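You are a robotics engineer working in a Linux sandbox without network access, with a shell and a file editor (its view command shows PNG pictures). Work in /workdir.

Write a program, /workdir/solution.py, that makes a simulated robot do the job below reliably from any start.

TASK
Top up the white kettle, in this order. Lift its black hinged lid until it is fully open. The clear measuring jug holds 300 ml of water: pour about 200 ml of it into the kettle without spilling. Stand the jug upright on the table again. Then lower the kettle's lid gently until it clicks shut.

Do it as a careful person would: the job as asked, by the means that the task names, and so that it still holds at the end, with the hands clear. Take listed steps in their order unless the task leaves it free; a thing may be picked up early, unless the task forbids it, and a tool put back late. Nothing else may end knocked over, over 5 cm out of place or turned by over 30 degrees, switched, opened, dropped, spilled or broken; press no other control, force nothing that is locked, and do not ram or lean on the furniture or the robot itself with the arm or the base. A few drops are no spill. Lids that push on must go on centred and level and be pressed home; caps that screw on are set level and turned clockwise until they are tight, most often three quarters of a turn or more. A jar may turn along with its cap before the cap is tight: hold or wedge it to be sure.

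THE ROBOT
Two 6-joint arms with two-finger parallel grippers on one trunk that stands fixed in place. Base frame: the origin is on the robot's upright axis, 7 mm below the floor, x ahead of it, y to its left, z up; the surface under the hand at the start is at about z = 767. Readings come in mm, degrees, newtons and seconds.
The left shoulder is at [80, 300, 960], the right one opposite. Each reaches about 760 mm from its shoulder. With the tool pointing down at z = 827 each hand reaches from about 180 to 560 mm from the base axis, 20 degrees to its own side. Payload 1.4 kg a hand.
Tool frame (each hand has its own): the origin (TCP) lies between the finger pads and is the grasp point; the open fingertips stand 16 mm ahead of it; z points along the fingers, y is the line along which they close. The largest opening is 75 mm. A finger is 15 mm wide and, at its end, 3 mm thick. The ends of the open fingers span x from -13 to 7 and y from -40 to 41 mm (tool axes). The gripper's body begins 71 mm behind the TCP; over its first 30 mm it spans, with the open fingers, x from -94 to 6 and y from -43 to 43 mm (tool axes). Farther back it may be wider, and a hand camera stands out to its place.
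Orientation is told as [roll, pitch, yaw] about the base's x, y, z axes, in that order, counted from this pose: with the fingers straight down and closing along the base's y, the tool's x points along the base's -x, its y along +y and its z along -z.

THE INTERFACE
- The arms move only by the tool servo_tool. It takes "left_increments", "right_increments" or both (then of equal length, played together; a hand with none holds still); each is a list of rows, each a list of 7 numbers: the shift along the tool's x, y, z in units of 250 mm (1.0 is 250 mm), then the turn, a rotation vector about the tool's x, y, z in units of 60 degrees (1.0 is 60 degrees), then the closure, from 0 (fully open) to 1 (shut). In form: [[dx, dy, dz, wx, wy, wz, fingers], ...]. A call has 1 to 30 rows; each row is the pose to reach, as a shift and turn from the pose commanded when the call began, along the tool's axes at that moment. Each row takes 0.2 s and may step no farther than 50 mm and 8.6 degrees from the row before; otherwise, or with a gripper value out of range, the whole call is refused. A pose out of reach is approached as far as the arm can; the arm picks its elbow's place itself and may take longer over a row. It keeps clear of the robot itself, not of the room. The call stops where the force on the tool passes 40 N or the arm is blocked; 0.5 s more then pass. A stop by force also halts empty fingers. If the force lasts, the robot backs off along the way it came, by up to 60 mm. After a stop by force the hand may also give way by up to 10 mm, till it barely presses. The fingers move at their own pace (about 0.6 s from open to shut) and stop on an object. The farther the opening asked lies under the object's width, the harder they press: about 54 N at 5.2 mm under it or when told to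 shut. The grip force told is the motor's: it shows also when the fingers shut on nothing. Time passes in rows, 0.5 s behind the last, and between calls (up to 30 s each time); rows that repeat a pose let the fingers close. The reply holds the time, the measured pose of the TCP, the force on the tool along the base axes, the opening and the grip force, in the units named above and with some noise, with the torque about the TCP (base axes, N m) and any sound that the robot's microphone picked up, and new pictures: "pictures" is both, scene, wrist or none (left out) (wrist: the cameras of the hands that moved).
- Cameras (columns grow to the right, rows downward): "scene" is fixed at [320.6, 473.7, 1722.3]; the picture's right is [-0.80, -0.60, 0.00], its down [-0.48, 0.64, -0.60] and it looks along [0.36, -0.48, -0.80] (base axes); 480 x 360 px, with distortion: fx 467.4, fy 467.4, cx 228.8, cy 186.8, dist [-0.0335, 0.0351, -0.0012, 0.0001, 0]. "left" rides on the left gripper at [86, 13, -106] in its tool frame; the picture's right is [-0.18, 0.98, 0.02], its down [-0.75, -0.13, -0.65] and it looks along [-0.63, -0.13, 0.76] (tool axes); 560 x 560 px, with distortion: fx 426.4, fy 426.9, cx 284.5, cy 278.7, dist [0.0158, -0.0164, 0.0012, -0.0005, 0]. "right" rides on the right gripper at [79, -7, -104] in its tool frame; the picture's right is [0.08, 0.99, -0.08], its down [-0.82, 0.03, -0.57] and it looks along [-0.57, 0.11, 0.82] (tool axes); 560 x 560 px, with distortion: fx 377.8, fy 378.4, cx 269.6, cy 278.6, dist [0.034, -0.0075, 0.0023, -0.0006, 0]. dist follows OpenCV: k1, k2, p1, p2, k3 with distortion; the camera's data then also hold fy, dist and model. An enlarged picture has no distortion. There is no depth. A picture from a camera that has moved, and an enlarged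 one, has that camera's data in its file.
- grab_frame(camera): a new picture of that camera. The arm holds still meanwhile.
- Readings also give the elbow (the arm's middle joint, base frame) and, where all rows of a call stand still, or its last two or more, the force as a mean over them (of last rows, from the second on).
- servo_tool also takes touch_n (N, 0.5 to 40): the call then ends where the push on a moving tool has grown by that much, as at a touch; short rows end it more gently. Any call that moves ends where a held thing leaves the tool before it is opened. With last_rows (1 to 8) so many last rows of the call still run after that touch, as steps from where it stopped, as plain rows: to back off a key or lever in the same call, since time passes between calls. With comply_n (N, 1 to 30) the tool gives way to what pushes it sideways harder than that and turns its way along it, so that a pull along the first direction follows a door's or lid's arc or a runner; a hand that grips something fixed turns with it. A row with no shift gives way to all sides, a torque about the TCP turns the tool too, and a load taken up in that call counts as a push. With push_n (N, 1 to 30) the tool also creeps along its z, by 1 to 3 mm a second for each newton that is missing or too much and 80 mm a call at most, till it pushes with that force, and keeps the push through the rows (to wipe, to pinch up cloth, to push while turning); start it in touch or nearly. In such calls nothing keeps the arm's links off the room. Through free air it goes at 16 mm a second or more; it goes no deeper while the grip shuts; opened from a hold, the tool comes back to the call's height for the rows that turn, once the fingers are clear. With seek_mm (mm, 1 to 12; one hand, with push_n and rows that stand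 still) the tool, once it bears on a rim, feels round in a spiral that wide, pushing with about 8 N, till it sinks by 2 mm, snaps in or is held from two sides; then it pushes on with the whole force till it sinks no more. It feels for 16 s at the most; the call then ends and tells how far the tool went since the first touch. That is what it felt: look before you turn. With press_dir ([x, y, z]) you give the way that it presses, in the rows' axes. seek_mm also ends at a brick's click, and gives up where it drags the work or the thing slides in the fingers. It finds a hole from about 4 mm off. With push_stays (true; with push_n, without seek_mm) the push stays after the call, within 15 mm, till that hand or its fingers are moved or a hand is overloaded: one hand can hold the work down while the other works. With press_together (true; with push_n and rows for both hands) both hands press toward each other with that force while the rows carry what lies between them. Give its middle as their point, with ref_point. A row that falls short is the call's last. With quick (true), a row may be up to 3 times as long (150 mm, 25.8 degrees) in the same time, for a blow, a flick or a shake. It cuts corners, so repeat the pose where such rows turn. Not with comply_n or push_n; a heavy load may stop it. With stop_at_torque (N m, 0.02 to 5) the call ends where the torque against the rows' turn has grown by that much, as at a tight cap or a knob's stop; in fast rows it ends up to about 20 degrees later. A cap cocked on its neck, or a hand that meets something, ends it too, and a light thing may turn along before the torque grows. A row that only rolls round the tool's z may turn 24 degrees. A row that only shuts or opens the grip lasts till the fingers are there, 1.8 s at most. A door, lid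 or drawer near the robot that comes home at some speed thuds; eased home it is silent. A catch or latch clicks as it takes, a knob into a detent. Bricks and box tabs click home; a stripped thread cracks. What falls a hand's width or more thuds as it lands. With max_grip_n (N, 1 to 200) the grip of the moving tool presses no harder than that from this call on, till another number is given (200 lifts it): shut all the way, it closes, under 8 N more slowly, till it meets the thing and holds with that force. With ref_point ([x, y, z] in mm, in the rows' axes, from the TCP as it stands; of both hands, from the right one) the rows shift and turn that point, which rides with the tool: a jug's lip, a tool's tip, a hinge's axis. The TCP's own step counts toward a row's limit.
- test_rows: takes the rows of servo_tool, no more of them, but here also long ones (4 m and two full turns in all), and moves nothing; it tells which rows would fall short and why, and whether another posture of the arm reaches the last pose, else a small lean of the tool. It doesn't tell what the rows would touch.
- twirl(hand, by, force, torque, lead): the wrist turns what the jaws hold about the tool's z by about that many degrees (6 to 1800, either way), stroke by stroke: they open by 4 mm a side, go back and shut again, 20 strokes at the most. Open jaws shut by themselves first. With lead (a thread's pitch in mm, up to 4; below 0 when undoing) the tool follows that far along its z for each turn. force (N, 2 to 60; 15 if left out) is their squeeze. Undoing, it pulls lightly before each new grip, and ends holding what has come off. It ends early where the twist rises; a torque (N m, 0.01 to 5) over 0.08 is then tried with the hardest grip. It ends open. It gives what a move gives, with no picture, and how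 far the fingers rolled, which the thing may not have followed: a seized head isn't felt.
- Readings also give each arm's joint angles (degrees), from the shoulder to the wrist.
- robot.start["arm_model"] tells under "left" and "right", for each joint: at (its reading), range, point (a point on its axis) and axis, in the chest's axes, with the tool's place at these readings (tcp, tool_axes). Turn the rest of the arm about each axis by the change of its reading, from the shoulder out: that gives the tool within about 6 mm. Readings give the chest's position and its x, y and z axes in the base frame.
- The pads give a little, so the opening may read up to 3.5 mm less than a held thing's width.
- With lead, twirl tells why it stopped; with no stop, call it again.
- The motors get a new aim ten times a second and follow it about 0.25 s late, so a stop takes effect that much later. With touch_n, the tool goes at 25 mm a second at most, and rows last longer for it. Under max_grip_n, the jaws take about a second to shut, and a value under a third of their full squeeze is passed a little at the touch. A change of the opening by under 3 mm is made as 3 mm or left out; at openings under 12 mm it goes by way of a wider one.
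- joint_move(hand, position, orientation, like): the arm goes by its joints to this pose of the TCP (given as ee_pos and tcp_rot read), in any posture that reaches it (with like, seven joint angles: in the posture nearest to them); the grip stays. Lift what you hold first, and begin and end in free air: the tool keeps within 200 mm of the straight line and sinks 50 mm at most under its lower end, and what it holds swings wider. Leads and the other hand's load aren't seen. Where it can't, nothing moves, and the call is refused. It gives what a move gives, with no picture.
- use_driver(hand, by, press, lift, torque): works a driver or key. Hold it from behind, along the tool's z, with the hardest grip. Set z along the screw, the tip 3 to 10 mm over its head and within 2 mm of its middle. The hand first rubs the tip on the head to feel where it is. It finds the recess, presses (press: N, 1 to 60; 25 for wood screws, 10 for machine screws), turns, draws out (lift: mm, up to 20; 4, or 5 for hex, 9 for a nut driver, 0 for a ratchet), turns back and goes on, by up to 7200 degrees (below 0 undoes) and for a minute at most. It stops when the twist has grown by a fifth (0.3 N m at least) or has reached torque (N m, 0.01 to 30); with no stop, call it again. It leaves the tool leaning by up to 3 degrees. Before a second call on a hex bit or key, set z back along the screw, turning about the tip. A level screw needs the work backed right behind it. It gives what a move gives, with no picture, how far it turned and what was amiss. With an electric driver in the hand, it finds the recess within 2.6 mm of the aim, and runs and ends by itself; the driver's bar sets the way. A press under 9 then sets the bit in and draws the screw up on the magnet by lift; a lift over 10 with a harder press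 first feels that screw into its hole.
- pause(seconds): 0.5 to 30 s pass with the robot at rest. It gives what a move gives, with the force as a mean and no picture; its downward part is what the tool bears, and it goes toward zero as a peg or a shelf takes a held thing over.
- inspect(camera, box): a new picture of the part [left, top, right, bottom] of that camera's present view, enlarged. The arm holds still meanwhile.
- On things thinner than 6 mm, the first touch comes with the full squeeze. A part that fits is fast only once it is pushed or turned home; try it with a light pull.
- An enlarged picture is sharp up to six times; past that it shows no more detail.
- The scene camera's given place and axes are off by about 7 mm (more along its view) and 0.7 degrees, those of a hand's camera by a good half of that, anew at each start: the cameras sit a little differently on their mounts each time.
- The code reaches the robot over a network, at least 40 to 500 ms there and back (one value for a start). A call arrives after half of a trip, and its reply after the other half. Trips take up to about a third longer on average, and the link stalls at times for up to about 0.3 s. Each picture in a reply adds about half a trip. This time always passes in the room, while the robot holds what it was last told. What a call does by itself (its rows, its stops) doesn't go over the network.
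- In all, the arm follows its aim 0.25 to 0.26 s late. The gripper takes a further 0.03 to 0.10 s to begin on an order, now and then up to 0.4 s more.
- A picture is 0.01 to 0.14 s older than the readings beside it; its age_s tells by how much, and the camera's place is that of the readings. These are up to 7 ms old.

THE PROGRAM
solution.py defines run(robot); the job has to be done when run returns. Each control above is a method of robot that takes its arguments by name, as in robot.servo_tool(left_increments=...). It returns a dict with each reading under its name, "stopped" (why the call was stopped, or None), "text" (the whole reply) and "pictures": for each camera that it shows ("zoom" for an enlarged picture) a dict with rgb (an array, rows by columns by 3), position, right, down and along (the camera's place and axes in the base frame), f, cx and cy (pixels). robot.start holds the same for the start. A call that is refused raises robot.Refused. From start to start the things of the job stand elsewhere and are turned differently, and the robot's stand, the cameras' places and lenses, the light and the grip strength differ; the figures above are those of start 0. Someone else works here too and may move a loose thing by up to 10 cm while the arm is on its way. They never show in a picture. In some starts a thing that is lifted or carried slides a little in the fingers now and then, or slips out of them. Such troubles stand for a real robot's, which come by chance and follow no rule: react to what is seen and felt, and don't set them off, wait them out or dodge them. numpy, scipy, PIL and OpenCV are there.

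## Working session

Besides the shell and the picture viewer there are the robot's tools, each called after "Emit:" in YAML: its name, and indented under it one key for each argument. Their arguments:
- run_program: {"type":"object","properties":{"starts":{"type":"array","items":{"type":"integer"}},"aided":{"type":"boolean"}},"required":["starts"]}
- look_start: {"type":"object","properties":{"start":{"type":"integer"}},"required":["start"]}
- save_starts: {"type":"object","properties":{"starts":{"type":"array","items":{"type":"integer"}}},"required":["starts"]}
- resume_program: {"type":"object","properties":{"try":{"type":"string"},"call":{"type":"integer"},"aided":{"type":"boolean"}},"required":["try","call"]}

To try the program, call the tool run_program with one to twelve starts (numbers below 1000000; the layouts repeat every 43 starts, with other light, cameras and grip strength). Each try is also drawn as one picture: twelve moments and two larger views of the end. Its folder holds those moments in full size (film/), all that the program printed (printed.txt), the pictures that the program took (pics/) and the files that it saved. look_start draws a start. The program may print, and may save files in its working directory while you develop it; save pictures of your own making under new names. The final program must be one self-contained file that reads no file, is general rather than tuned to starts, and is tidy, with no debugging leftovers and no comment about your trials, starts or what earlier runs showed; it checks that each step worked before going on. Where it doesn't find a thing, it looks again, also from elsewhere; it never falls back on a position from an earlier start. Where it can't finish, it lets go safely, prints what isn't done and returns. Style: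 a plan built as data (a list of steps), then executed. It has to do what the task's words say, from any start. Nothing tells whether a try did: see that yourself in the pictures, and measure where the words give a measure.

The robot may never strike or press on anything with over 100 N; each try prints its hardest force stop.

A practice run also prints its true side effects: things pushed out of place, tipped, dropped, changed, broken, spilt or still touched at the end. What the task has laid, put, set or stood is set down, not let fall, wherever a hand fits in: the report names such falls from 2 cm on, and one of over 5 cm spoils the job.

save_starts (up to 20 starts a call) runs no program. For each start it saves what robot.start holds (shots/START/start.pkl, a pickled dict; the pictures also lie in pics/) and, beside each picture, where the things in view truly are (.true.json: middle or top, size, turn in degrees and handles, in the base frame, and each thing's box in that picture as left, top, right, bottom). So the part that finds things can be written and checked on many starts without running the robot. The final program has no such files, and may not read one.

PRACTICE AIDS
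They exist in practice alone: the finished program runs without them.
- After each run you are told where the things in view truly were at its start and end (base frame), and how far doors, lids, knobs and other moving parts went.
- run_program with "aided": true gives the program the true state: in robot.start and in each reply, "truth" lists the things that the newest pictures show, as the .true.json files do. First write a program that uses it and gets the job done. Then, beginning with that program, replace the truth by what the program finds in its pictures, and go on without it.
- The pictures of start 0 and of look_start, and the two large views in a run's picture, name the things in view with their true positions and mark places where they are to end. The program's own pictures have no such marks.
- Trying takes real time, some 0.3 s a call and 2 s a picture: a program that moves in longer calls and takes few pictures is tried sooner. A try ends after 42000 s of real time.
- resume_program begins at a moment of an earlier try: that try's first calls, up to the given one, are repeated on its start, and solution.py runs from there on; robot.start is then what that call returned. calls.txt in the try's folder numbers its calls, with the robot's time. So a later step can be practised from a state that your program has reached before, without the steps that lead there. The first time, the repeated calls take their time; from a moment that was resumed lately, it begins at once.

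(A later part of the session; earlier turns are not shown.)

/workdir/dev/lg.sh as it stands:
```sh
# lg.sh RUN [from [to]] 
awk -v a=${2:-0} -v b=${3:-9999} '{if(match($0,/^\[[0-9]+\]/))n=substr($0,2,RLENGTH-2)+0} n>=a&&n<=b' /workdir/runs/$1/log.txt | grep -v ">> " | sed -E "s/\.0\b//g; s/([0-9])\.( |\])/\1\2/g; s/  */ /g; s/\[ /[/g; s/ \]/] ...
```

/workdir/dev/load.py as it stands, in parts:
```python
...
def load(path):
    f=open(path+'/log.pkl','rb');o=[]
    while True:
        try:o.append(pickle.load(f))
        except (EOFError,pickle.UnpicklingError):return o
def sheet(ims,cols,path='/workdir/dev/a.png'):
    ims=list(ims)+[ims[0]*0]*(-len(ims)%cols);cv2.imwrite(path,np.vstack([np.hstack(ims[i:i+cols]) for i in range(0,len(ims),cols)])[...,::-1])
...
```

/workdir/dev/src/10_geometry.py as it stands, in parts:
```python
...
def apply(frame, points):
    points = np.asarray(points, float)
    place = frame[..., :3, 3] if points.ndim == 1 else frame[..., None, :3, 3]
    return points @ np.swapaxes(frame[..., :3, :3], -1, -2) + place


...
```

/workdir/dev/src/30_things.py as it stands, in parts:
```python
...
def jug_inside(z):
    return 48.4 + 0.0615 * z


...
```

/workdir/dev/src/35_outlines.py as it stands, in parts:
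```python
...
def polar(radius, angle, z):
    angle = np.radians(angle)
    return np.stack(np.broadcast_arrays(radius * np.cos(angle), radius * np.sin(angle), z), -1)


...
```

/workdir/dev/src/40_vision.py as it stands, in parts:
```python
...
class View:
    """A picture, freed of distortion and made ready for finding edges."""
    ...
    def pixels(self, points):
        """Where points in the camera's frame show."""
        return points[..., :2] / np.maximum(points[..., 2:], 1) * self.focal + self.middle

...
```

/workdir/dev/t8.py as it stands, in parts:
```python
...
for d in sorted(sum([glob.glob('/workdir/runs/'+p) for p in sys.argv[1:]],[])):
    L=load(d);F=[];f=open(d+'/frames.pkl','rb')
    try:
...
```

```bash
cd /workdir/dev && W=150 bash lg.sh 027_start11; W=150 bash lg.sh 027_start4 30 75; W=150 bash lg.sh 027_start2 | grep -E "TILT|<<|WAY|jug" | cut -c1-130 | tail -90
```

```text
1 l [255 308 1186] [-1 -3.2 0] [-1.3 -.5 .4 -.3 .4 -.8] g75 lid -0
2 r [255 -308 1186] [-1.9 1.5 -.2] [.2 -.6 .3 0 .4 -.2] g75 lid -0
2 << raise_arms cpu0 k [428 -114 764] 35 m [271 -476 764] 50 lid 0 tab 762
7 !! find_things Setback('no arm reaches a place to look from')
7 << find_things cpu8 k [428 -114 764] 35 m [271 -476 764] 50 lid 0 tab 762
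8 l [254 304 1186] [-1.3 -.2 -.2] [-1 -.4 .4 -.2 1 -.6] g75 lid -0
10 l [253 304 1231] [.8 -1.1 -.3] [-.9 .3 -.1 .1 .7 -.6] g75 lid -0
10 !! recover Setback('the left arm finds no free way')
10 << recover cpu0 k [428 -114 764] 35 m [271 -476 764] 50 lid 0 tab 762
11 l [254 303 1230] [1 -.8 -.4] [-.5 .2 0 -.1 .4 -.3] g75 lid -0
13 l [255 302 1250] [2.3 -.5 -1.1] [-.1 .1 .5 -.6 .2 -.3] g75 lid -0
13 !! recover Setback('the left arm finds no free way')
13 << recover cpu0 k [428 -114 764] 35 m [271 -476 764] 50 lid 0 tab 762
14 l [257 302 1249] [3 -.6 -3.2] [-.4 .3 .6 -.3 .6 -.3] g75 lid -0
16 l [260 301 1251] [2.2 -.4 -1.6] [0 0 .6 -.5 0 0] g75 lid -0
16 !! recover Setback('the left arm finds no free way')
16 << recover cpu0 k [428 -114 764] 35 m [271 -476 764] 50 lid 0 tab 762
17 l [262 301 1249] [3.7 -.4 -3.7] [-.4 .6 .5 -.2 .7 -.5] g75 lid -0
19 l [266 300 1245] [2.8 -.9 -2.6] [-.5 .6 .1 0 .5 -.4] g75 lid -0
30 l [421 -53 900] [-.7 .6 -1.2] [0 -.2 .6 -.4 0 0] g72.4 lid 82
31 jug scene ok .49/83 .48/83 [.2 -.3 0 -.2 0 0 0] -> [539.2 -39.8 148.3] 40.5
32 jug left ok .33/66 .37/75 [-.8 -3.2 2.6 .6 -.5 .4 0] -> [540.1 -39.9 148.3] 40.5
33 l [536 18 928] [.8 .2 3.6] [0 -.4 .1 -.3 .1 .1] g38.8 lid 82
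34 jug scene ok .49/83 .49/84 [.3 -.2 -.2 -.2 0 -.1 0] -> [540 -39.9 148.3] 40.5
35 jug left ok .32/22 .32/22 [.5 .1 2.5 .7 -.3 -.4 0] -> [540.2 -39.6 148.3] 40.5
36 l [536 18 886] [-1.4 .4 .3] [-.1 -.2 0 .5 -.1 0] g38.8 lid 82
38 l [535 17 927] [-.4 -.5 -5.1] [-.1 .6 -.1 .1 .1 -.4] g5.9 TILT .4 6
39 jug left NO .08/3 .11/8 [-6.6 9.1 1.4 -3.3 -.4 2.5 0] -> [0 0 0 0 0 0] tilt .4
40 jug scene NO .15/16 .21/25 [-5.6 -15.6 -1.7 -3.1 .2 2.2 0] -> [0 0 0 0 0 0] tilt .4
40 !! take_jug Setback("the jug doesn't show in the hand")
40 << take_jug cpu4 k [480 247 761] -82 m [557 -33 781] 159 6 lid 82 tab 756.7
41 WAY the table 0 left [array([540., -40., 148])]
42 l [535 17 925] [-1.2 .8 -6.6] [-.1 .5 .4 -.1 .2 -.3] g5.9 TILT .6 6
43 jug left NO .14/11 .17/13 [-2.4 -1.3 2.2 -1.9 1.3 3.6 0] -> [0 0 0 0 0 0] tilt .6
44 jug scene ok .20/22 .25/31 [-7.2 -16 -1.4 -3.2 .8 1.4 0] -> [-5.4 -8.8 -.9 -2.7 .7 .8] tilt 3.2
45 l [531 17 901] [-.9 2.1 -1.8] [.1 0 .2 .3 -.1 -.2] g5.9 TILT .4 4
46 l [531 17 901] [-.6 1.7 -1.6] [.1 0 .2 .2 -.1 .1] g5.9 TILT .5 4
47 l [531 17 901] [.1 .2 -1.4] [.1 0 .5 -.7 -.2 .4] g5.9 TILT 0 4
48 l [531 17 879] [4 -3 10.6] [.1 -.7 -.5 -.6 -.2 .5] g5.9 TILT 1.5 6
49 l [531 17 882] [3.5 -2.8 6.2] [.1 -.5 .1 -1.5 -.3 .8] g5.9 TILT 1.3 6
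50 l [534 15 888] [.4 -.2 .8] [0 0 -.2 .2 0 0] g5.9 TILT 1.3 6
52 l [535 14 936] [-.1 .8 -2.5] [0 .1 .3 -.3 0 .3] g39.9 lid 82
52 << stand_jug cpu1 k [480 247 761] -82 m [557 -42 761] 167 lid 82 tab 757
53 l [255 308 1186] [-1.9 -3.1 -.8] [-1.2 -.5 .4 -.1 .3 -.7] g72.8 lid 82
55 K scene ok .59/164 .58/164 [-.6 -1.7 -.3 .3 .1 2 -.4] -> [480.8 246.8 278] 81.6
57 jug scene ok .44/71 .44/71 [.1 .1 -.5 -.1 .1 -2.1 .1] -> [554.4 -44.2 165.9] 40.5
57 << find_things cpu5 k [480 247 761] -82 m [557 -42 761] 167 lid 82 tab 757
57 << recover cpu7 k [480 247 761] -82 m [557 -42 761] 167 lid 82 tab 757
58 l [527 23 944] [-2.7 2.2 -1.2] [.1 -.5 .9 0 -.1 .3] g72.8 lid 82
59 jug left ok .42/83 .40/80 [.8 .4 .7 .5 0 .3 .1] -> [554 -43.8 166] 40.6
60 jug scene ok .46/75 .46/75 [-.4 .1 -.5 -.1 .1 -.1 .2] -> [554.2 -43.9 166] 40.7
60 << bring_jug cpu0 k [480 247 761] -82 m [557 -42 761] 167 lid 82 tab 756.8
60 WAY the jug 1.5 left [[(-40, 58, -1)]]
61 l [460 -18 928] [-.3 1.1 .6] [0 -.5 .8 -.5 .1 .1] g72.8 lid 82
62 jug scene ok .46/74 .46/74 [-.1 .1 -.5 -.1 .1 0 .1] -> [554.2 -44 166] 40.7
63 jug left ok .44/84 .42/81 [-2.2 -1.5 1.4 -.1 -.2 -.2 -.4] -> [554.8 -44.2 165.9] 40.6
64 l [533 9 928] [1.3 -2.4 3.3] [-.1 .2 -1 .2 -.1 -.1] g39.9 lid 82
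65 jug scene ok .45/73 .45/73 [.2 .1 -.5 -.1 .1 0 .1] -> [554.7 -44.2 165.9] 40.6
66 jug left ok .43/31 .41/29 [1.1 1.6 2.1 .5 -.6 -.1 0] -> [554.8 -44.2 165.9] 40.6
67 l [533 9 886] [-.7 -.9 -.4] [-.1 .2 -.5 .6 -.2 -.4] g39.9 lid 82
69 l [531 9 920] [0 -.2 -1.9] [-.1 .3 -.2 .2 .2 -.6] g11.2 TILT .2 1
70 jug left ok .34/33 .35/34 [2.8 -.7 2 1.2 .4 1.4 0] -> [2.5 -.6 1.3 1.2 .4 1.4] tilt 1.2
71 jug scene ok .32/36 [.2 -1.4 -3.2 -.4 -.2 -.4 0] -> [2.2 -.8 .9 1 .5 1.2] tilt .8
71 << take_jug cpu3 k [480 247 761] -82 m [554 -40 798] 167 1 lid 82 tab 756.5
71 WAY the kettle's mouth 1.5 left [20]
73 l [443 425 1037] [-1.3 -.8 1.3] [0 -.1 -.3 .7 -.1 .2] g11.2 TILT 35.1 35
74 jug left ok .32/30 .34/32 [1.4 .3 1 0 -.1 .3 0] -> [2.8 -.6 1.2 1 .4 1.4] tilt 35.2
75 jug scene ok .32/35 [-1.5 4 -1.8 .5 .1 -.9 0] -> [2.7 -.3 1.2 1.1 .5 1.2] tilt 35.1
6 WAY the K .8 None []
6 << turn_K cpu0 k [570 27 767] -23 m [530 -193 767] 174 lid 0 tab 763.5
6 WAY the lid .8 right [35, -1, 35]
23 << lift_lid cpu5 k [571 27 767] -23 m [530 -193 767] 174 lid 82 tab 769.6
26 << bring_jug cpu0 k [571 27 767] -23 m [530 -193 767] 174 lid 82 tab 769.9
26 WAY the jug 1.9 left [[(-115, 58, -1)]]
29 jug scene ok .54/78 .53/77 [.4 -.4 .5 .3 .1 0 -.1] -> [521.3 -200.8 172.7] 40.1
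30 jug left ok .42/81 .43/82 [-11.4 -19.6 -9.9 -3.1 .2 .3 0] -> [524.7 -201.3 172.8] 40.1
33 jug scene ok .49/42 .49/42 [.1 .1 -.3 .2 -.1 .1 0] -> [524.7 -201.3 172.9] 40.1
34 jug left ok .43/88 .42/88 [-3.6 -2.6 .6 .1 -.6 -1 .1] -> [526 -200.9 172.6] 40.2
36 jug scene ok .47/41 .47/42 [.2 0 -.2 .2 -.1 .1 0] -> [526 -200.9 172.7] 40.2
37 jug left ok .37/73 .36/71 [-.4 4.5 .7 .4 -1.1 -.2 0] -> [527.1 -202 172.5] 40.2
39 jug scene ok .40/28 .40/28 [0 .1 0 .4 .3 0 .1] -> [527.1 -201.9 172.5] 40.2
40 jug left ok .46/24 .49/27 [-.3 -4.4 3.4 -.5 -.7 -.1 0] -> [527.9 -202 172.8] 40.2
43 l [570 -161 941] [-1.3 -.7 -1] [0 -.3 .8 -.4 -.3 -.4] g6.2 TILT .4 1
44 jug left ok .46/26 .46/27 [-6.1 2.6 .7 .3 .7 -.7 0] -> [-5.1 2.1 .5 .2 .6 -.7] tilt .7
45 jug scene NO .32/8 [-2 -1.7 .1 .3 -.1 .5 0] -> [-5.1 2.1 .5 .2 .6 -.7] tilt .7
45 << take_jug cpu5 k [571 27 767] -23 m [537 -197 805] 179 1 lid 82 tab 768.3
45 WAY the kettle's mouth 1.2 left [80]
46 l [446 -23 1019] [-2.2 2.4 -3.3] [.1 .1 .3 .7 -.1 -.1] g6.2 TILT 34.9 35
47 jug left ok .47/28 .53/32 [-.9 .1 .4 .2 .5 .4 0] -> [-5.6 2.2 .6 .3 .9 -.3] tilt 34.7
48 jug scene NO .48/11 [-.6 -3.5 -2 0 -.1 .5 0] -> [-5.6 2.2 .6 .3 .9 -.3] tilt 34.7
51 l [478 22 1031] [-1.2 .4 .8] [-.1 .5 -1.2 1.2 .2 -.1] g6.2 TILT 51.5 51
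53 jug left ok .51/30 .58/34 [-2.1 .6 .5 .3 -.2 .1 0] -> [-6.6 2.3 .9 .5 .8 -.2] tilt 51.2
54 jug scene NO .35/8 [-1.4 -1 -.3 0 -.2 -.4 0] -> [-6.6 2.3 .9 .5 .8 -.2] tilt 51.2
55 l [479 20 1032] [-3 -.3 .8] [-.2 -.2 .1 .4 -.1 .1] g6.2 TILT 51.7 51
56 l [479 20 1032] [1.4 -1.5 1.3] [-.2 -.2 .2 -.6 .3 -.5] g6.2 TILT 51.5 51
57 l [479 20 1032] [-1.2 -.1 -.4] [-.2 .4 -.8 .8 .4 .1] g6.2 TILT 51.3 51
58 l [486 30 1028] [-3.7 3.2 -11.9] [-.1 .8 .4 1.3 1.2 .4] g6.1 TILT 74 73
59 l [448 -25 1020] [-1.6 1.1 .6] [-.1 0 -.3 .7 .2 -.2] g6.1 TILT 34.9 35
59 << pour cpu3 k [571 27 767] -23 m [456 -87 885] -117 35 lid 82 tab 769.1
60 WAY the table 1 left [array([529., -202., 173])]
61 l [566 -160 939] [1.7 1.1 2.8] [.1 0 -.4 .1 .3 .3] g6 TILT .5 1
62 jug left ok .45/26 .45/26 [.3 -.1 -.2 -.2 .1 -.4 0] -> [-6.5 2.3 .8 .4 .9 -.6] tilt .6
63 jug scene NO .35/9 [-2.5 -.4 1.4 .6 0 .1 0] -> [-6.5 2.3 .8 .4 .9 -.6] tilt .6
64 l [566 -159 915] [.4 3.7 -7.7] [.2 .4 .3 .3 .2 0] g6 TILT 1 1
65 l [566 -159 915] [-.5 -3 -1.9] [-.2 .4 -.2 -.5 -.1 -.1] g6 TILT .3 0
66 l [566 -159 915] [1.6 -3.2 6.9] [-.2 .3 -1.4 .1 .5 0] g6 TILT 1 1
67 l [566 -159 915] [-3.4 2 -2.7] [-.2 -.3 .4 .9 .6 .3] g6 TILT 1.3 1
68 l [566 -159 893] [-.8 -.7 8.4] [-.3 -.8 .1 .1 .7 .2] g6 TILT .8 1
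69 l [566 -159 896] [-1.5 .2 4.1] [-.3 -.7 .5 .1 1.1 .1] g6 TILT .7 1
70 l [564 -159 900] [-.9 .8 .9] [-.1 -.1 -.2 .6 .2 .1] g6 TILT .9 1
72 << stand_jug cpu1 k [571 27 767] -23 m [531 -191 767] 180 lid 82 tab 769.1
74 jug left ok .44/89 .43/86 [-.8 -3.6 -1.1 -.7 -.6 1.3 -2.6] -> [528.8 -198.7 174.4] 19.4
75 jug scene ok .39/36 .39/36 [1 1 -.2 -.2 .2 .1 -.1] -> [528.2 -199.2 174.4] 19.3
83 jug scene ok .44/92 .44/92 [-.7 -1.3 .8 -.6 -.3 -1.7 -.7] -> [528.7 -198.8 178.3] 18.9
83 << find_things cpu6 k [571 27 767] -23 m [531 -191 767] 180 lid 82 tab 769.4
83 << recover cpu6 k [571 27 767] -23 m [531 -191 767] 180 lid 82 tab 769.4
85 jug left ok .43/84 .42/83 [-1.2 -1.2 -2 -.9 -.5 .2 -5.4] -> [529.4 -199.4 178.3] 19.6
86 jug scene ok .35/30 .36/31 [1 -.5 -.2 -.4 .1 0 .1] -> [529 -199.2 178.3] 19.6
86 << bring_jug cpu0 k [571 27 767] -23 m [531 -191 767] 180 lid 82 tab 769.5
86 WAY the jug 2.3 left [[(-115, 58, -1)]]
88 jug scene ok .34/31 .34/31 [-.1 .9 .6 -.1 -.2 0 -.5] -> [529.1 -199.5 178.3] 19.4
89 jug left ok .42/82 .42/83 [2.1 2.1 -.4 -.5 -.3 -.1 -.3] -> [529.2 -200 178.4] 19.2
91 jug scene ok .38/30 .38/30 [.6 -.2 -.3 -.3 .2 0 0] -> [529.1 -200 178.4] 19.2
92 jug left ok .50/27 .44/24 [-1.5 -.4 2.7 .1 -.1 0 0] -> [529.3 -200 178.4] 19.2
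96 l [566 -157 939] [-.6 -.3 -3.3] [0 -.4 1.7 -1.3 -.2 -.4] g7.9 TILT .4 0
97 jug left ok .46/28 .47/28 [-3.8 1.2 .5 .1 -.8 .6 0] -> [-3.2 1 .3 0 -.8 .6] tilt 1.1
98 jug scene NO .43/9 [.6 -.4 -.8 .2 -.1 0 0] -> [-3.2 1 .3 0 -.8 .6] tilt 1.1
98 << take_jug cpu2 k [571 27 767] -23 m [532 -192 804] -179 lid 82 tab 769.6
98 WAY the kettle's mouth .8 left [80]
99 l [449 -29 1019] [-1.1 .7 -5.6] [0 .3 .6 0 0 .1] g7.7 TILT 34.9 34
100 jug left ok .55/32 .58/33 [-1.2 -.4 -.3 -.1 1.1 .7 0] -> [-3.9 .8 .2 0 -.1 1.3] tilt 34.3
101 jug scene NO .56/13 [2.1 -3.4 -2.7 -.4 .2 .4 0] -> [-3.9 .8 .2 0 -.1 1.3] tilt 34.3
104 l [484 20 1029] [-1.4 .2 -.5] [0 -.3 .6 -.1 -.2 -.3] g7.5 TILT 61.5 60
106 jug left ok .51/30 .53/31 [-.6 .8 .2 .3 .4 .3 0] -> [-4.1 1 .2 .2 .1 1.5] tilt 61.1
107 jug scene ok .42/18 [-2.9 -1.8 -.4 .3 .1 .2 0] -> [-4.4 .7 .2 .3 .1 1.6] tilt 61
108 l [485 19 1030] [0 -.5 1.6] [0 0 -.3 .1 -.2 -.2] g7.5 TILT 61.5 61
109 l [489 25 1027] [-.5 .4 -4.5] [0 .4 .1 .2 0 -.2] g7.5 TILT 74.9 74
110 l [453 -29 1019] [.4 -.5 1] [.1 .5 -1.1 .7 -.2 -.2] g7.5 TILT 35.3 35
110 << pour cpu2 k [571 27 767] -23 m [458 -90 890] -123 35 lid 82 tab 770.6
111 WAY the table .5 left [array([530., -200., 178])]
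112 l [564 -158 938] [2.4 -.3 7] [.1 0 -1 .2 .1 .2] g7.5 TILT .8 1
113 jug left ok .46/27 .42/25 [-.4 1 0 -.1 -.2 0 0] -> [-4.6 1.1 .2 .3 0 1.6] tilt .7
114 jug scene NO .47/10 [0 .9 .6 .4 -.1 0 0] -> [-4.6 1.1 .2 .3 0 1.6] tilt .7
115 l [564 -157 914] [1.9 .9 1.3] [.1 .2 -.7 .3 0 .3] g7.5 TILT .3 1
116 l [564 -157 914] [-2.4 2.4 -8.5] [.2 -.1 1.4 -.3 -.6 -.2] g7.5 TILT 1.1 1
117 l [564 -157 914] [2.7 -2.3 5.4] [0 0 -.3 -.9 .2 0] g7.5 TILT 1.2 1
118 l [564 -157 914] [-1.3 .3 .7] [0 -.2 0 .5 -.1 .1] g7.5 TILT .3 0
119 l [564 -157 892] [-2.1 1 7.7] [-.1 -1 .2 1 .1 .1] g7.5 TILT .1 0
120 l [564 -157 895] [-1.6 .8 3.7] [-.1 -.7 .6 .2 .1 .2] g7.4 TILT .3 0
121 l [562 -157 898] [.5 .2 .7] [.1 -.1 .1 -.1 -.1 .1] g7.4 TILT .3 0
123 << stand_jug cpu1 k [571 27 767] -23 m [530 -190 767] 180 lid 82 tab 770.6
125 jug left ok .46/91 .47/92 [-3.6 2.6 .3 .7 -.1 2 4.1] -> [532 -200.7 180.1] 12.4
126 jug scene ok .42/38 .40/37 [2 -.2 -.3 .2 -.1 -.3 0] -> [530.9 -200.6 179.9] 12.4
126 WAY the lid .8 left [-15, 1, 35]
138 << lower_lid cpu2 k [571 27 767] -23 m [530 -190 767] 180 lid 2.9 tab 770.1
141 WAY the knob .6 left [0, 45]
156 << press_lid cpu2 k [571 27 767] -23 m [530 -190 767] 180 lid 0 tab 770.2
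159 << turn_kettle_back cpu0 k [571 27 767] -23 m [530 -190 767] 180 lid 0 tab 770.4
```

```bash
cd /workdir/dev && cat src/35_outlines.py src/40_vision.py; cat pic.py load.py
```

```text
#  outlines
# An outline is an array of short edges, as a thing shows them to an eye in its own frame.
# Each edge has four rows: its start, its end, a point on its inner side, and that side's tint.

ANY, DARK, BLUE, RED = (0, 0, 0), (-1, -1, -1), (-1, 0, 1), (2, -1, -1)


def curve(points, inside=(0, 0, 0), tint=ANY):
    points = np.asarray(points, float)
    inside, tint = np.broadcast_to(inside, points.shape), np.broadcast_to(tint, points.shape)
    return np.stack([points[:-1], points[1:], (inside[:-1] + inside[1:]) / 2, tint[1:]], 1)


def polar(radius, angle, z):
    angle = np.radians(angle)
    return np.stack(np.broadcast_arrays(radius * np.cos(angle), radius * np.sin(angle), z), -1)


def ring(radius, z, tint=ANY, start=0, end=360, count=48, spout=0, width=17):
    angle = np.linspace(start, end, count + 1)
    return curve(polar(radius + spout * np.exp(-((angle - 180) / width) ** 2), angle, z), (0, 0, z), tint)


def flanks(radius, z, eye, tint=ANY):
    """The two side contours of a round body."""
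    graze = (radius - np.gradient(radius, z) * (z - eye[2])) / np.hypot(eye[0], eye[1])
    swing = np.degrees(np.arccos(np.clip(graze, -1, 1)))
    return [curve(polar(radius, bearing(eye) + side * swing, z), polar(0, 0, z), tint) for side in (1, -1)]


def contour(profile, eye, start, end, count):
    """The contour of a dark, round and flattish body, whose profile (radius, z) is given by four Bezier points."""
    part = np.linspace(0, 1, 60)[:, None]
    radius, z = sum(k * part ** i * (1 - part) ** (3 - i) * profile[i] for i, k in enumerate((1, 3, 3, 1))).T
    angle = np.linspace(start, end, count + 1)
    out, up = polar(1, angle, 0) @ eye - radius.max(), eye[2] - z[radius.argmax()]
    bulge = np.sign(up) * (radius * up - z * out[:, None]) / np.hypot(out, up)[:, None]
    weight = np.exp((bulge - bulge.max(1, keepdims=True)) / 0.05)
    weight /= weight.sum(1, keepdims=True)
    return curve(polar(weight @ radius, angle, weight @ z), (0, 0, z.mean()), DARK)


def handle(corners, rounding, thick, wide, eye, tint=ANY):
    """The two contours of an oval bar that runs through corners (x, z)."""
    corners = np.insert(np.array(corners, float), 1, 0, axis=1)
    part = np.linspace(0, 1, 5)[:, None]
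    line = [corners[:1]]
    for before, at, after in zip(corners, corners[1:], corners[2:]):
        bend = at + rounding * ((1 - part) ** 2 * unit(before - at) + part ** 2 * unit(after - at))
        line += [np.linspace(line[-1][-1], bend[0], 4 if len(line) == 1 else 9)[1:-1], bend]
    line = np.vstack(line + [np.linspace(line[-1][-1], corners[-1], 4 if len(line) > 3 else 11)[1:]])
    along = unit(np.gradient(line, axis=0))
    across, flat = unit(np.cross(along, eye - line)), np.cross(along, [0, 1, 0])
    a, b = thick * (across * flat).sum(1, keepdims=True), wide * across[:, 1:2]
    out = (thick * a * flat + wide * b * [0, 1, 0]) / np.hypot(a, b)
    return [curve(line + side * out, line, tint) for side in (1, -1)]


def moved(frame, outline):
    return np.concatenate([apply(frame, outline[:, :3]), outline[:, 3:]], 1)


def kettle_wall(z):
    return np.polyval(np.polyfit([15, 100, 190], [79.6, 70.3, 60.0], 2), z)


def kettle_side(eye):
    z, near = np.linspace(15, 170, 17), bearing(eye) + np.linspace(-70, 70, 21)
    return np.vstack(flanks(kettle_wall(z), z, eye) + [
        curve(polar(79.5, near, 12.9), polar(79, near, 5), DARK),
        curve(polar(79.6, near, 0.5), polar(79, near, 5), DARK)])


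def kettle_body(eye, lid):
    """The part of the kettle's outline that is the same however it is turned."""
    return np.vstack([ring(58, 195, count=32), kettle_side(eye)])


def lid_outline(eye):
    corner = np.degrees(np.arccos(-42.6 / 59))
    dome = contour([(58.7, 195.1), (61.8, 200.6), (50.9, 203.0), (0, 207.7)], eye, -corner, corner, 64)
    across = np.linspace(-1, 1, 19)
    low = polar(0, 0, 195.7) + np.outer(across, (0, 40, 0)) - (42.3, 0, 0)
    high = low + np.outer(2.3 + 2.1 * (1 - across ** 2), UP)
    front = [curve(high, (0, 0, 190)), curve(low if eye[0] < -42 else high, (0, 0, 205))]
    stem = shift(-12.5)
    eye = apply(inv(stem), eye)
    knob = [contour([(4.2, 212.6), (16.4, 215.1), (11.4, 224.4), (8.4, 224.0)], eye, 0, 360, 24),
            *flanks(np.full(4, 5.1), np.linspace(210, 215, 4), eye, DARK)]
    return np.vstack([dome, *front, moved(stem, np.vstack(knob))])


def kettle_outline(eye, lid):
    slant = lid_pose(lid)
    z = np.linspace(40.1, 143.3, 11)
    window = [curve(polar(kettle_wall(z) + 0.7, angle, z), polar(kettle_wall(z), -95, z), DARK)
              for angle in (-101.8, -92.4)]
    across = np.linspace(-13.6, 13.2, 4)
    paddle = np.vstack([np.linspace((102, across[0]), (125.9, across[0]), 4), np.c_[[125.9] * 2, across[1:3]],
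                        np.linspace((126.7, across[3]), (102, across[3]), 4)])
    switch = moved(about("z", -60.0) @ shift(z=17.9), curve(np.c_[paddle, [0] * 10], (112, 0, 0), DARK))
    grip = handle([(68, 176.3), (120.6, 180.8), (128.6, 44.0), (80, 33.7)], 31.4, 10.8, 11.3, eye, DARK)
    mouth = ring(56.4, 192.4, DARK, count=90, spout=19.9, width=17.1)
    top = moved(slant, lid_outline(apply(inv(slant), eye)))
    return np.vstack([top, mouth, kettle_side(eye), switch, *window, *grip])


def jug_wall(eye):
    foot = ring(48.7, 0, ANY, bearing(eye) - 80, bearing(eye) + 80, 18)
    return np.vstack([foot, *flanks(np.linspace(50.6, 58.6, 15), np.linspace(10, 135, 15), eye)])


def jug_water(eye, level):
    near = bearing(eye)
    return np.vstack([ring(jug_inside(level), level, BLUE, near + 80, near + 280, 28),
                      ring(jug_inside(level), level, ANY, near - 80, near + 80, 20)])


def jug_body(eye, level):
    """The part of the jug's outline that is the same however it is turned."""
    return np.vstack([ring(59.3, 143.4, count=40), jug_wall(eye), jug_water(eye, level)])


def glass_outline(eye, level):
    """The jug without its water, which doesn't tip with it."""
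    marks = [ring(jug_inside(z) + 3.3, z - 0.5, RED, -111.3, -101.3 if step % 2 else -94.4, 3 - step % 2)
             for step, z in enumerate(level_of(np.arange(250, 1001, 125)))]
    grip = handle([(61, 131.4), (97.4, 132.3), (93.9, 34)], 20.7, 4.7, 11.3, eye)
    return np.vstack([ring(59.3, 143.4, count=64, spout=12.2, width=17.1), jug_wall(eye), *grip, *marks])


def jug_outline(eye, level):
    return np.vstack([glass_outline(eye, level), jug_water(eye, level)])


def finger_outline(eye, gap):
    back = [(7, 1.7, 12.6), (7, 4.1, -0.4), (7, 6.1, -12.4), (7, 10.9, -24.4), (7, 16, -36.4), (7, 21, -48.4)]
    back = np.vstack([np.linspace(a, b, 3, endpoint=False) for a, b in zip(back, back[1:])])
    finger = np.vstack([curve(back, back * [1, 0, 1], DARK),
                        curve(np.linspace((-12, 0, 9.6), (-40, 0, -32.4), 9), (0, 9, -17), DARK),
                        curve(np.linspace((5, -0.5, 13.6), (-4, -0.5, 13.6), 4), (0, 3, 14), DARK),
                        curve(np.linspace((6.5, 0.2, 13.6), (6.5, 1.2, 13.6), 7), (0, 1, 0), DARK)])
    return np.vstack([moved(np.diag([1, side, 1, 1]) @ shift(y=gap / 2), finger) for side in (1, -1)])


def behind_balls(points, eye, middles, radii):
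    """Which points the balls hide; a ball round the eye hides nothing."""
    radii = radii * (norm(middles - eye, axis=1) > radii + 15)
    way = eye - points
    part = np.clip(np.einsum("pbi,pi->pb", middles - points[:, None], way) / (way ** 2).sum(1, keepdims=True), 0, 1)
    return (norm(points[:, None] + part[..., None] * way[:, None] - middles, axis=-1) < radii).any(1)


def behind_kettle(points, eye, lid):
    """Which points the kettle hides; all is given in the kettle's frame."""
    way = unit(eye - points)
    first = np.maximum((((0, 0, 150) - points) * way).sum(1) - 170, 4)
    steps = np.minimum(first[:, None] + np.arange(0, 300, 6), norm(eye - points, axis=1)[:, None])
    covered = (lid < 10) & (from_drum(points, 58, 0, 195) < 0) & (points[:, 0] > -42)
    return covered | (from_kettle(points[:, None] + steps[..., None] * way[:, None], lid) < -3).any(1)
# ---------------------------------------------------------------- fitting outlines to pictures

# change: of the pose (six numbers) and the value (one); match: the share of the outline that lies on edges.
Fit = namedtuple("Fit", "change certainty match score")
FIT_NOISE = np.diag([1.4, 1.4, 1.4, 0.6, 0.6, 0.5, 0.5]) ** 2


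class View:
    """A picture, freed of distortion and made ready for finding edges."""

    def __init__(self, picture):
        axes = np.stack([picture["right"], picture["down"], picture["along"]], 1)
        self.frame = pose(Rotation.from_matrix(axes).as_matrix(), picture["position"])
        self.focal = np.array([picture["f"], picture.get("fy", picture["f"])])
        self.middle = np.array([picture["cx"], picture["cy"]])
        self.rgb = picture["rgb"]
        self.size = np.array(self.rgb.shape[1::-1])
        if "dist" in picture:
            lens = np.vstack([np.c_[np.diag(self.focal), self.middle], [0, 0, 1]])
            maps = cv2.initUndistortRectifyMap(lens, np.array(picture["dist"]), None, lens,
                                               self.rgb.shape[1::-1], cv2.CV_32FC1)
            self.rgb = cv2.remap(self.rgb, *maps, cv2.INTER_CUBIC, borderMode=cv2.BORDER_REPLICATE)
        self.tones = cv2.GaussianBlur(np.log(self.rgb.astype(np.float32) + 40), (0, 0), 0.7)
        self.maps = {}

    def pixels(self, points):
        """Where points in the camera's frame show."""
        return points[..., :2] / np.maximum(points[..., 2:], 1) * self.focal + self.middle

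    def holds(self, pixels):
        return ((pixels > 4) & (pixels < self.size - 5)).all(-1)

    def edge_maps(self, faint, blur):
        """For each of twelve directions, how clearly an edge faces that way at each pixel."""
        if (faint, blur) not in self.maps:
            slope = (cv2.Sobel(self.tones, -1, 1, 0) + 1j * cv2.Sobel(self.tones, -1, 0, 1)) / 8
            doubled = (slope ** 2).mean(2)
            maps = np.stack([np.exp(5 * np.cos(np.angle(doubled) - k * np.pi / 6) - 5) for k in range(12)])
            maps = (maps - maps.mean(0)) * abs(doubled) / (abs(doubled) + faint ** 2)
            self.maps[faint, blur] = np.stack([cv2.GaussianBlur(one.astype(np.float32), (0, 0), blur) for one in maps])
        return self.maps[faint, blur]

    def votes(self, maps, start, end):
        """The support in the edge maps for edges between pixels."""
        facing = np.round((bearing(end - start) + 90) / 15).astype(int) % 12
        middle = np.round((start + end) / 2).astype(int)
        column, row = np.moveaxis(np.clip(middle, 0, self.size - 1), -1, 0)
        return maps[facing, row, column] * self.holds(middle)

    def edges_near(self, outline, reach, faint):
        """Across each edge of an outline in the camera's frame: its normal, and where and how clear real edges are."""
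        start, end, inside = np.moveaxis(self.pixels(outline[:, :3]), 1, 0)
        normal = unit(end - start)[:, ::-1] * [-1, 1]
        normal *= np.where((normal * (inside - start)).sum(1, keepdims=True) < 0, -1, 1)
        steps = np.arange(-reach - 1, reach + 1.1, 0.5)
        spots = (start[:, None, None] + np.linspace(0.1, 0.9, 7)[:, None, None] * (end - start)[:, None, None]
                 + steps[:, None] * normal[:, None, None])
        tones = cv2.remap(self.tones, spots.reshape(-1, len(steps), 2).astype(np.float32), None, cv2.INTER_LINEAR,
                          borderMode=cv2.BORDER_REPLICATE).reshape(len(start), 7, -1, 3).mean(1)
        jump = tones[:, 2:] - tones[:, :-2]
        red = (outline[:, 3] == RED).all(1)  # these are thin lines, not edges
        jump[red] = ((tones[red] - np.median(tones[red], 1, keepdims=True)) @ RED)[:, 1:-1, None].clip(0) * RED / 12
        strength = np.sqrt((jump ** 2).mean(2))
        before, at, after = strength[:, :-2], strength[:, 1:-1], strength[:, 2:]
        peak = (at > before) & (at >= after)
        offset = steps[2:-2] + peak * 0.25 * (after - before) / np.maximum(2 * at - before - after, 1e-9)
        tint = outline[:, None, 3]
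        at = peak * np.where(tint.any(2), np.clip((jump[:, 1:-1] * tint).sum(2), 0, at), at)
        return normal, offset, at ** 2 / (at ** 2 + faint ** 2)


def placed(shape, frame, value, change):
    """A shape's outline in the camera's frame, after a change of its pose (six numbers) and its value (one)."""
    frame = frame @ nudge(change[:6])
    return moved(frame, shape(inv(frame)[:3, 3], value + change[6]))


def refine(view, shape, frame, value, spread, shown, faint, change):
    """Draw an outline onto the picture's edges. Spread is the covariance of the change that is expected."""
    belief = inv(spread)
    for blur in (6, 3.5, 2, 1.3, 1):
        outline = placed(shape, frame, value, change)[shown]
        normal, offset, clear = view.edges_near(outline, max(int(3 * blur), 9), faint)
        points = outline[:, :2].mean(1)
        steps = frame @ nudge(change[:6] + 0.01 * np.eye(6)) @ inv(frame @ nudge(change[:6]))
        varied = points + (placed(shape, frame, value + 0.5, change)[shown][None, :, :2].mean(2) - points) / 50
        pixels = view.pixels(points)
        slopes = ((view.pixels(np.vstack([apply(steps, points), varied])) - pixels) * normal).sum(2).T / 0.01
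        clear *= view.holds(pixels)[:, None]
        step = np.zeros(7)
        for _ in range(6):
            pull = clear * np.exp(-0.5 * ((offset - (slopes @ step)[:, None]) / blur) ** 2)
            weight = 1 / (pull.sum(1) + 0.15) / (2 * blur) ** 2
            certainty = slopes.T @ (slopes * (weight * pull.sum(1))[:, None])
            step = np.linalg.solve(certainty + belief, slopes.T @ (weight * (pull * offset).sum(1)) - belief @ change)
        change = change + step
    on, *beside = [(clear * np.exp(-0.5 * (offset - aside) ** 2)).max(1).sum() for aside in (0, -8, -5, 5, 8)]
    hits = on - np.mean(beside)
    return Fit(change, certainty, hits / max(view.holds(pixels).sum(), 1), hits - 0.3 * change @ belief @ change)


def fit_outline(view, shape, frame, value, spread, shown, faint):
    """The best fit of an outline that is expected at a pose in the camera's frame."""
    outline = placed(shape, frame, value, np.zeros(7))[shown]
    outline = outline[view.holds(view.pixels(outline[:, 0]))]
    if len(outline) < 15:
        return Fit(np.zeros(7), np.zeros((7, 7)), 0, 0)
    middle = outline[:, 0].mean(0)
    slopes = (view.pixels(apply(frame @ nudge(0.01 * np.eye(7, 6)) @ inv(frame), middle)) - view.pixels(middle)).T / 0.01
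    scatter = slopes @ spread @ slopes.T
    reach = 2 * int(np.clip(1.6 * np.sqrt(scatter.diagonal().max()), 3, 50))
    shifts = np.stack(np.meshgrid(*[np.arange(-reach, reach + 1, 2)] * 2), -1)
    start, end = (view.pixels(outline[:, i]) + shifts[:, :, None] for i in (0, 1))
    score = view.votes(view.edge_maps(faint, 2), start, end).sum(-1)
    fits = [refine(view, shape, frame, value, spread, shown, faint, spread @ slopes.T @ inv(scatter) @ shifts[peak])
            for peak in peaks(score, 5, 4)]
    return max(fits, key=lambda fit: fit.score)


def peaks(score, width, count):
    score = score.astype(np.float32)
    found = map(tuple, np.argwhere(score == cv2.dilate(score, np.ones((width, width)))))
    return sorted(found, key=lambda peak: -score[peak])[:count]
from load import *
d=glob.glob('/workdir/runs/'+sys.argv[1])[-1];L=load(d);cols,w=int(sys.argv[2]),int(sys.argv[3]);ims=[];F=[]
try:
    f=open(d+'/fits.pkl','rb')
    while 1:F.append(pickle.load(f))
except Exception:pass
for n in sys.argv[4:]:
    for p in L[abs(int(n))][2]['pictures'].values():
        V=View(p);im=V.rgb;k=w/max(im.shape);im=cv2.resize(im,None,fx=k,fy=k,interpolation=cv2.INTER_AREA if k<1 else cv2.INTER_CUBIC);o=np.zeros((w,w,3),'u1');o[:im.shape[0],:im.shape[1]]=im;cv2.putText(o,n,(3,14),0,.5,(255,255,0));ims.append(o)
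        for m,name,ok,out,faint in F:
            if m==int(n):
                P=V.pixels(out[:,:2])
                for a,b in (P[V.holds(P.mean(1))]+.5)*k-.5:cv2.line(o,tuple(((a*.7+b*.3)*8).astype(int)),tuple(((a*.3+b*.7)*8).astype(int)),(0,255,0) if ok else (255,0,0),1,cv2.LINE_AA,3)
sheet(ims,cols)
import glob,json,pickle,sys,time
for _f in sorted(glob.glob('/workdir/dev/src/*.py')): exec(compile(open(_f).read(),_f,'exec'))
np.set_printoptions(precision=1,suppress=True,linewidth=170)
def truth(s):
    T={}
    for f in glob.glob(f'/workdir/shots/{s}/**/*.true.json',recursive=True):
        d=json.load(open(f));d=d['things'] if isinstance(d,dict) and 'things' in d else d
        for t in d:T[t['name']]=t
    return T
def tframe(t,off): return shift(*t['centre'][:2],t['foot_top_z'][0])@about('z',t['yaw'])@shift(off)
def layout(s):
    T=truth(s);return tframe(T['kettle'],-31.5),tframe(T['measuring jug'],-15)
def shot(s): return pickle.load(open(f'/workdir/shots/{s}/start.pkl','rb'))
def load(path):
    f=open(path+'/log.pkl','rb');o=[]
    while True:
        try:o.append(pickle.load(f))
        except (EOFError,pickle.UnpicklingError):return o
def sheet(ims,cols,path='/workdir/dev/a.png'):
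    ims=list(ims)+[ims[0]*0]*(-len(ims)%cols);cv2.imwrite(path,np.vstack([np.hstack(ims[i:i+cols]) for i in range(0,len(ims),cols)])[...,::-1])
def rpose(r,h): return pose(Rotation.from_euler('xyz',r[h+'_tcp_rot'],degrees=True).as_matrix()@np.diag([-1.,1,-1]),r[h+'_ee_pos'])
def draw(view,outline,faint,size=400,crop=True):
    P=view.pixels(outline[:,:2]);ok=view.holds(P.mean(1));p=P[ok].reshape(-1,2)
    lo,hi=(p.min(0)-8,p.max(0)+8) if crop and len(p) else (np.zeros(2),view.size)
    k=size/(hi-lo).max();o=(lo+hi)/2-size/k/2
    im=cv2.warpAffine(view.rgb,np.array([[k,0,-k*o[0]],[0,k,-k*o[1]]]),(size,size),flags=cv2.INTER_CUBIC)
    if not len(p):return im
    n,off,cl=view.edges_near(outline,4,faint);q=(cl*np.exp(-.5*off**2)).max(1)
    for (a,b),m in zip((P[ok]-o)*k,q[ok]):
        a,b=a*.7+b*.3,a*.3+b*.7;cv2.line(im,tuple((a*8).astype(int)),tuple((b*8).astype(int)),(0,255,0) if m>.4 else (255,0,0),1,cv2.LINE_AA,3)
    return im
def replay(L):
    cmd={h:rpose(L[0][2],h) for h in SIDE}
    for n,(k,a,r) in enumerate(L):
        for h in SIDE:
            if k=='servo_tool' and h+'_increments' in a:
                rows=cmd[h]@nudge(np.array(a[h+'_increments'])[:,:6]*[250,250,250,60,60,60]);cmd[h]=rpose(r,h) if r['stopped'] else rows[-1]
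                yield n,h,np.degrees(inverse(h,rows)[0]),np.degrees(inverse(h,rpose(r,h))[0]),r
```

```bash
cd /workdir/dev && grep -h "Done" ../runs/*/printed.txt; cat > lv.py <<'E'
from load import *
d=glob.glob('/workdir/runs/'+sys.argv[1])[-1];L=load(d);F=[]
f=open(d+'/frames.pkl','rb')
try:
    while 1:F.append(pickle.load(f))
except Exception:pass
ims=[]
for n in map(int,sys.argv[2:]):
    for m,name,cam,ok,fr,val,sh,hold,sc in F:
        if m==n and name=='jug':
            V=View(list(L[n][2]['pictures'].values())[0]);c=V.pixels(apply(fr,(0,0,25)));h=75*V.focal[0]/apply(fr,(0,0,25))[2];k=200/h
            M=np.array([[k,0,200-k*c[0]],[0,k,200-k*c[1]]]);im=cv2.warpAffine(V.rgb,M,(400,400),flags=cv2.INTER_CUBIC)
            lo,hi=np.percentile(im,[3,99]);im=np.clip((im-lo)/(hi-lo)*255,0,255).astype('u1')
            for p in V.pixels(apply(fr,polar(jug_inside(val),np.arange(0,360,20),val))):cv2.circle(im,tuple((M@[*p,1]).round().astype(int)),1,(255,0,0),-1)
            cv2.putText(im,f'{n} {val:.1f}',(3,14),0,.5,(255,0,0));ims.append(im)
sheet(ims,3)
E
python lv.py 027_start2 30 74 125 29 83 126
```

```text
Done: poured 200 of 287 ml.
Done: poured 188 of 296 ml.
Done: poured 196 of 286 ml.
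Done: poured 178 of 283 ml.
Done: poured 218 of 280 ml.
Done: poured 201 of 283 ml.
Done: poured 187 of 281 ml.
```

View /workdir/dev/a.png

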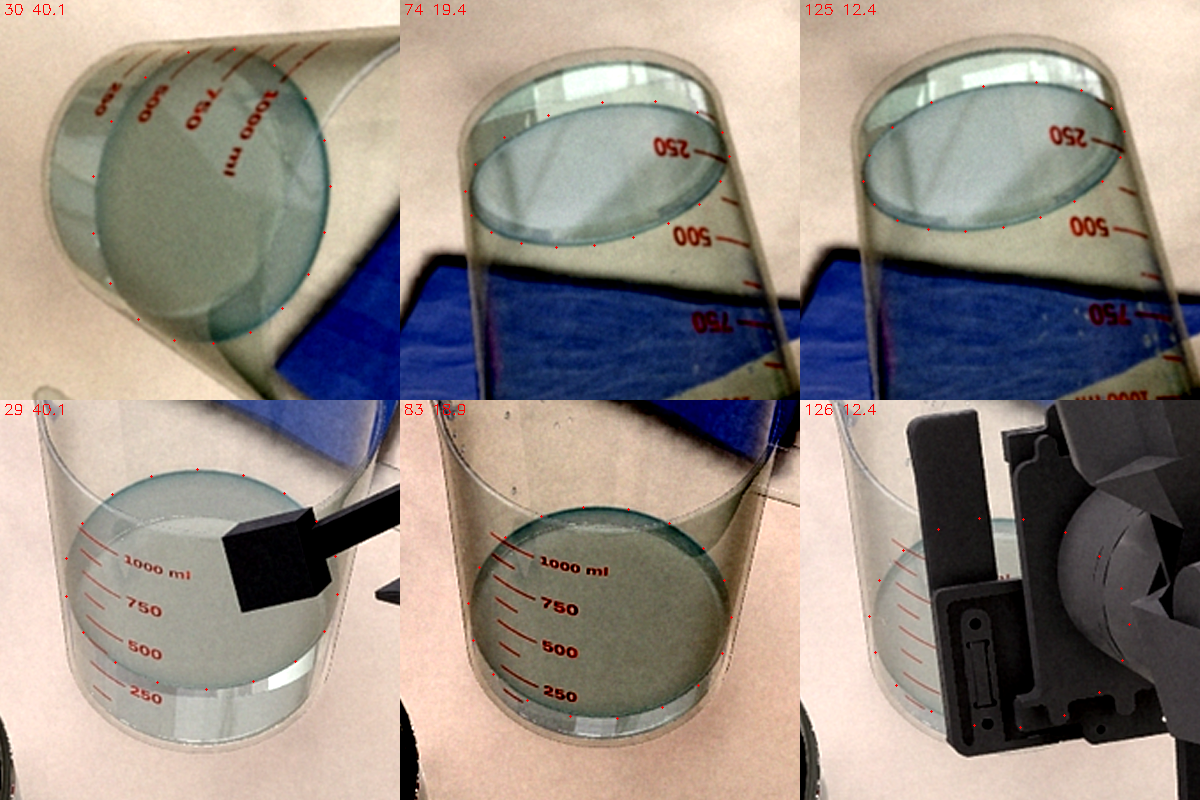

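```bash
cd /workdir/dev && ls ../runs | tr '\n' ' '; for r in $(grep -l "TILT 7\|tilt 7" ../runs/*/log.txt); do echo "== $r"; grep -E "TILT (4[5-9]|[5-9][0-9])|see jug.*ok.* [0-9.]+$" $r | grep -v "tilt" | sed -E 's/^(\[[0-9]+\]) ([lr]) (t[0-9]+).*TILT/\1\3 T/; s/^\[([0-9]+)\]  see jug (.).* ([0-9.]+)$/\2\3/' | tr '\n' ' '; echo; done
```

```text
004_start3 004_start40 004_start59 005_start3 005_start40 005_start59 006_start20 006_start24 006_start3 006_start40 006_start59 006_start8 007_start0 007_start9 008_start20 008_start24 009_start20 009_start24 010_start24 011_start20 012_start20 013_start10 013_start14 013_start17 013_start18 013_start26 013_start30 013_start4 013_start8 014_start31 014_start33 015_start31 016_start31 017_start31 018_start16 018_start33 018_start8 019_start39 019_start40 020_start19 020_start40 021_start2 021_start3 021_start4 021_start5 022_start10 022_start11 022_start2 022_start3 022_start4 022_start5 023_start2 024_start2 024_start4 024_start5 025_start2 025_start5 026_start2 027_start11 027_start2 027_start4 027_start5 == ../runs/020_start19/log.txt
s41.6 s41.3 r41.7 r41.9 s32.6 r32.5 s32.2 r32.3 r32.4 s21.0 r20.1 s19.9 r19.8 r19.8 s14.8 r14.9 s14.7 r14.8 r14.8 s9.0 r8.9 
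== ../runs/020_start40/log.txt
s40.9 s40.6 r40.7 r40.7 s35.4 r35.6 s35.5 r35.5 r35.6 s24.2 r24.0 s23.8 r23.9 r24.1 s14.7 r14.6 s14.4 r14.5 r14.6 s9.8 r9.7 
== ../runs/022_start10/log.txt
s42.8 s42.6 r42.8 s42.7 r42.4 s42.3 r42.3 s42.3 r42.2 s42.2 r42.2 [64]t121 T 50.9 51 [68]t123 T 50.7 51 [69]t125 T 50.9 51 [70]t129 T 71.4 72 r22.7 s22.0 s21.7 r17.3 s18.5 
== ../runs/022_start2/log.txt
s40.6 s40.5 r41.0 s40.8 r41.1 s41.0 r41.0 s41.0 r41.0 s41.0 r41.0 [63]t114 T 51.1 50 [67]t116 T 51.2 51 [68]t117 T 51.4 51 [69]t119 T 51.5 51 [70]t123 T 72.0 72 r19.9 s19.3 s19.0 r19.8 s19.3 s19.1 r19.2 s19.1 r19.1 l19.0 
== ../runs/022_start3/log.txt
s40.4 s40.3 r40.6 s40.6 r40.7 r40.7 s40.6 l40.7 s40.6 l40.9 [68]t147 T 51.5 51 [72]t150 T 50.9 51 [73]t151 T 51.1 51 [74]t153 T 51.9 52 [75]t158 T 71.9 72 l20.8 s20.0 s19.6 l21.5 s20.4 s19.8 l20.0 s19.7 l19.8 [121]t247 T 60.9 61 [125]t250 T 60.7 61 [126]t252 T 60.5 61 [127]t253 T 61.4 61 [128]t257 T 72.1 72 l16.3 s16.1 
== ../runs/022_start4/log.txt
s40.8 s40.5 s40.5 l40.5 s40.5 l40.5 [49]t118 T 51.7 51 [53]t121 T 51.9 52 [54]t126 T 71.8 72 l17.8 s18.1 
== ../runs/022_start5/log.txt
s39.9 s39.9 s39.9 l40.1 s40.1 l40.1 [64]t139 T 51.9 54 [68]t142 T 52.2 52 [69]t143 T 51.5 51 [70]t145 T 51.5 51 [71]t150 T 71.7 71 l20.0 s19.8 s19.7 l19.7 s19.6 s19.4 l19.3 s19.3 l19.3 
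== ../runs/027_start2/log.txt
s40.2 s40.1 l40.1 s40.1 l40.2 s40.2 l40.2 s40.2 l40.2 [51]t105 T 51.5 51 [55]t107 T 51.7 51 [56]t109 T 51.5 51 [57]t110 T 51.3 51 [58]t115 T 74.0 73 l19.4 s19.3 s18.9 l19.6 s19.6 s19.4 l19.2 s19.2 l19.2 [104]t191 T 61.5 60 [108]t194 T 61.5 61 [109]t198 T 74.9 74 l12.4 s12.4 
== ../runs/027_start4/log.txt
s40.9 s40.7 l40.5 s40.5 l40.5 s40.5 l40.5 s40.5 l40.6 s40.7 s40.7 l40.6 s40.6 l40.6 [78]t172 T 51.9 51 [82]t176 T 51.6 52 [83]t181 T 73.9 74 l15.0 s15.1 
== ../runs/027_start5/log.txt
s39.7 s39.8 l40.1 s40.0 l40.4 s40.3 l40.4 s40.3 [53]t119 T 51.9 49 [57]t122 T 51.9 51 [58]t124 T 51.6 51 [59]t125 T 52.0 51 [60]t126 T 51.5 51 [61]t132 T 73.6 73 l16.9 s16.6 
```

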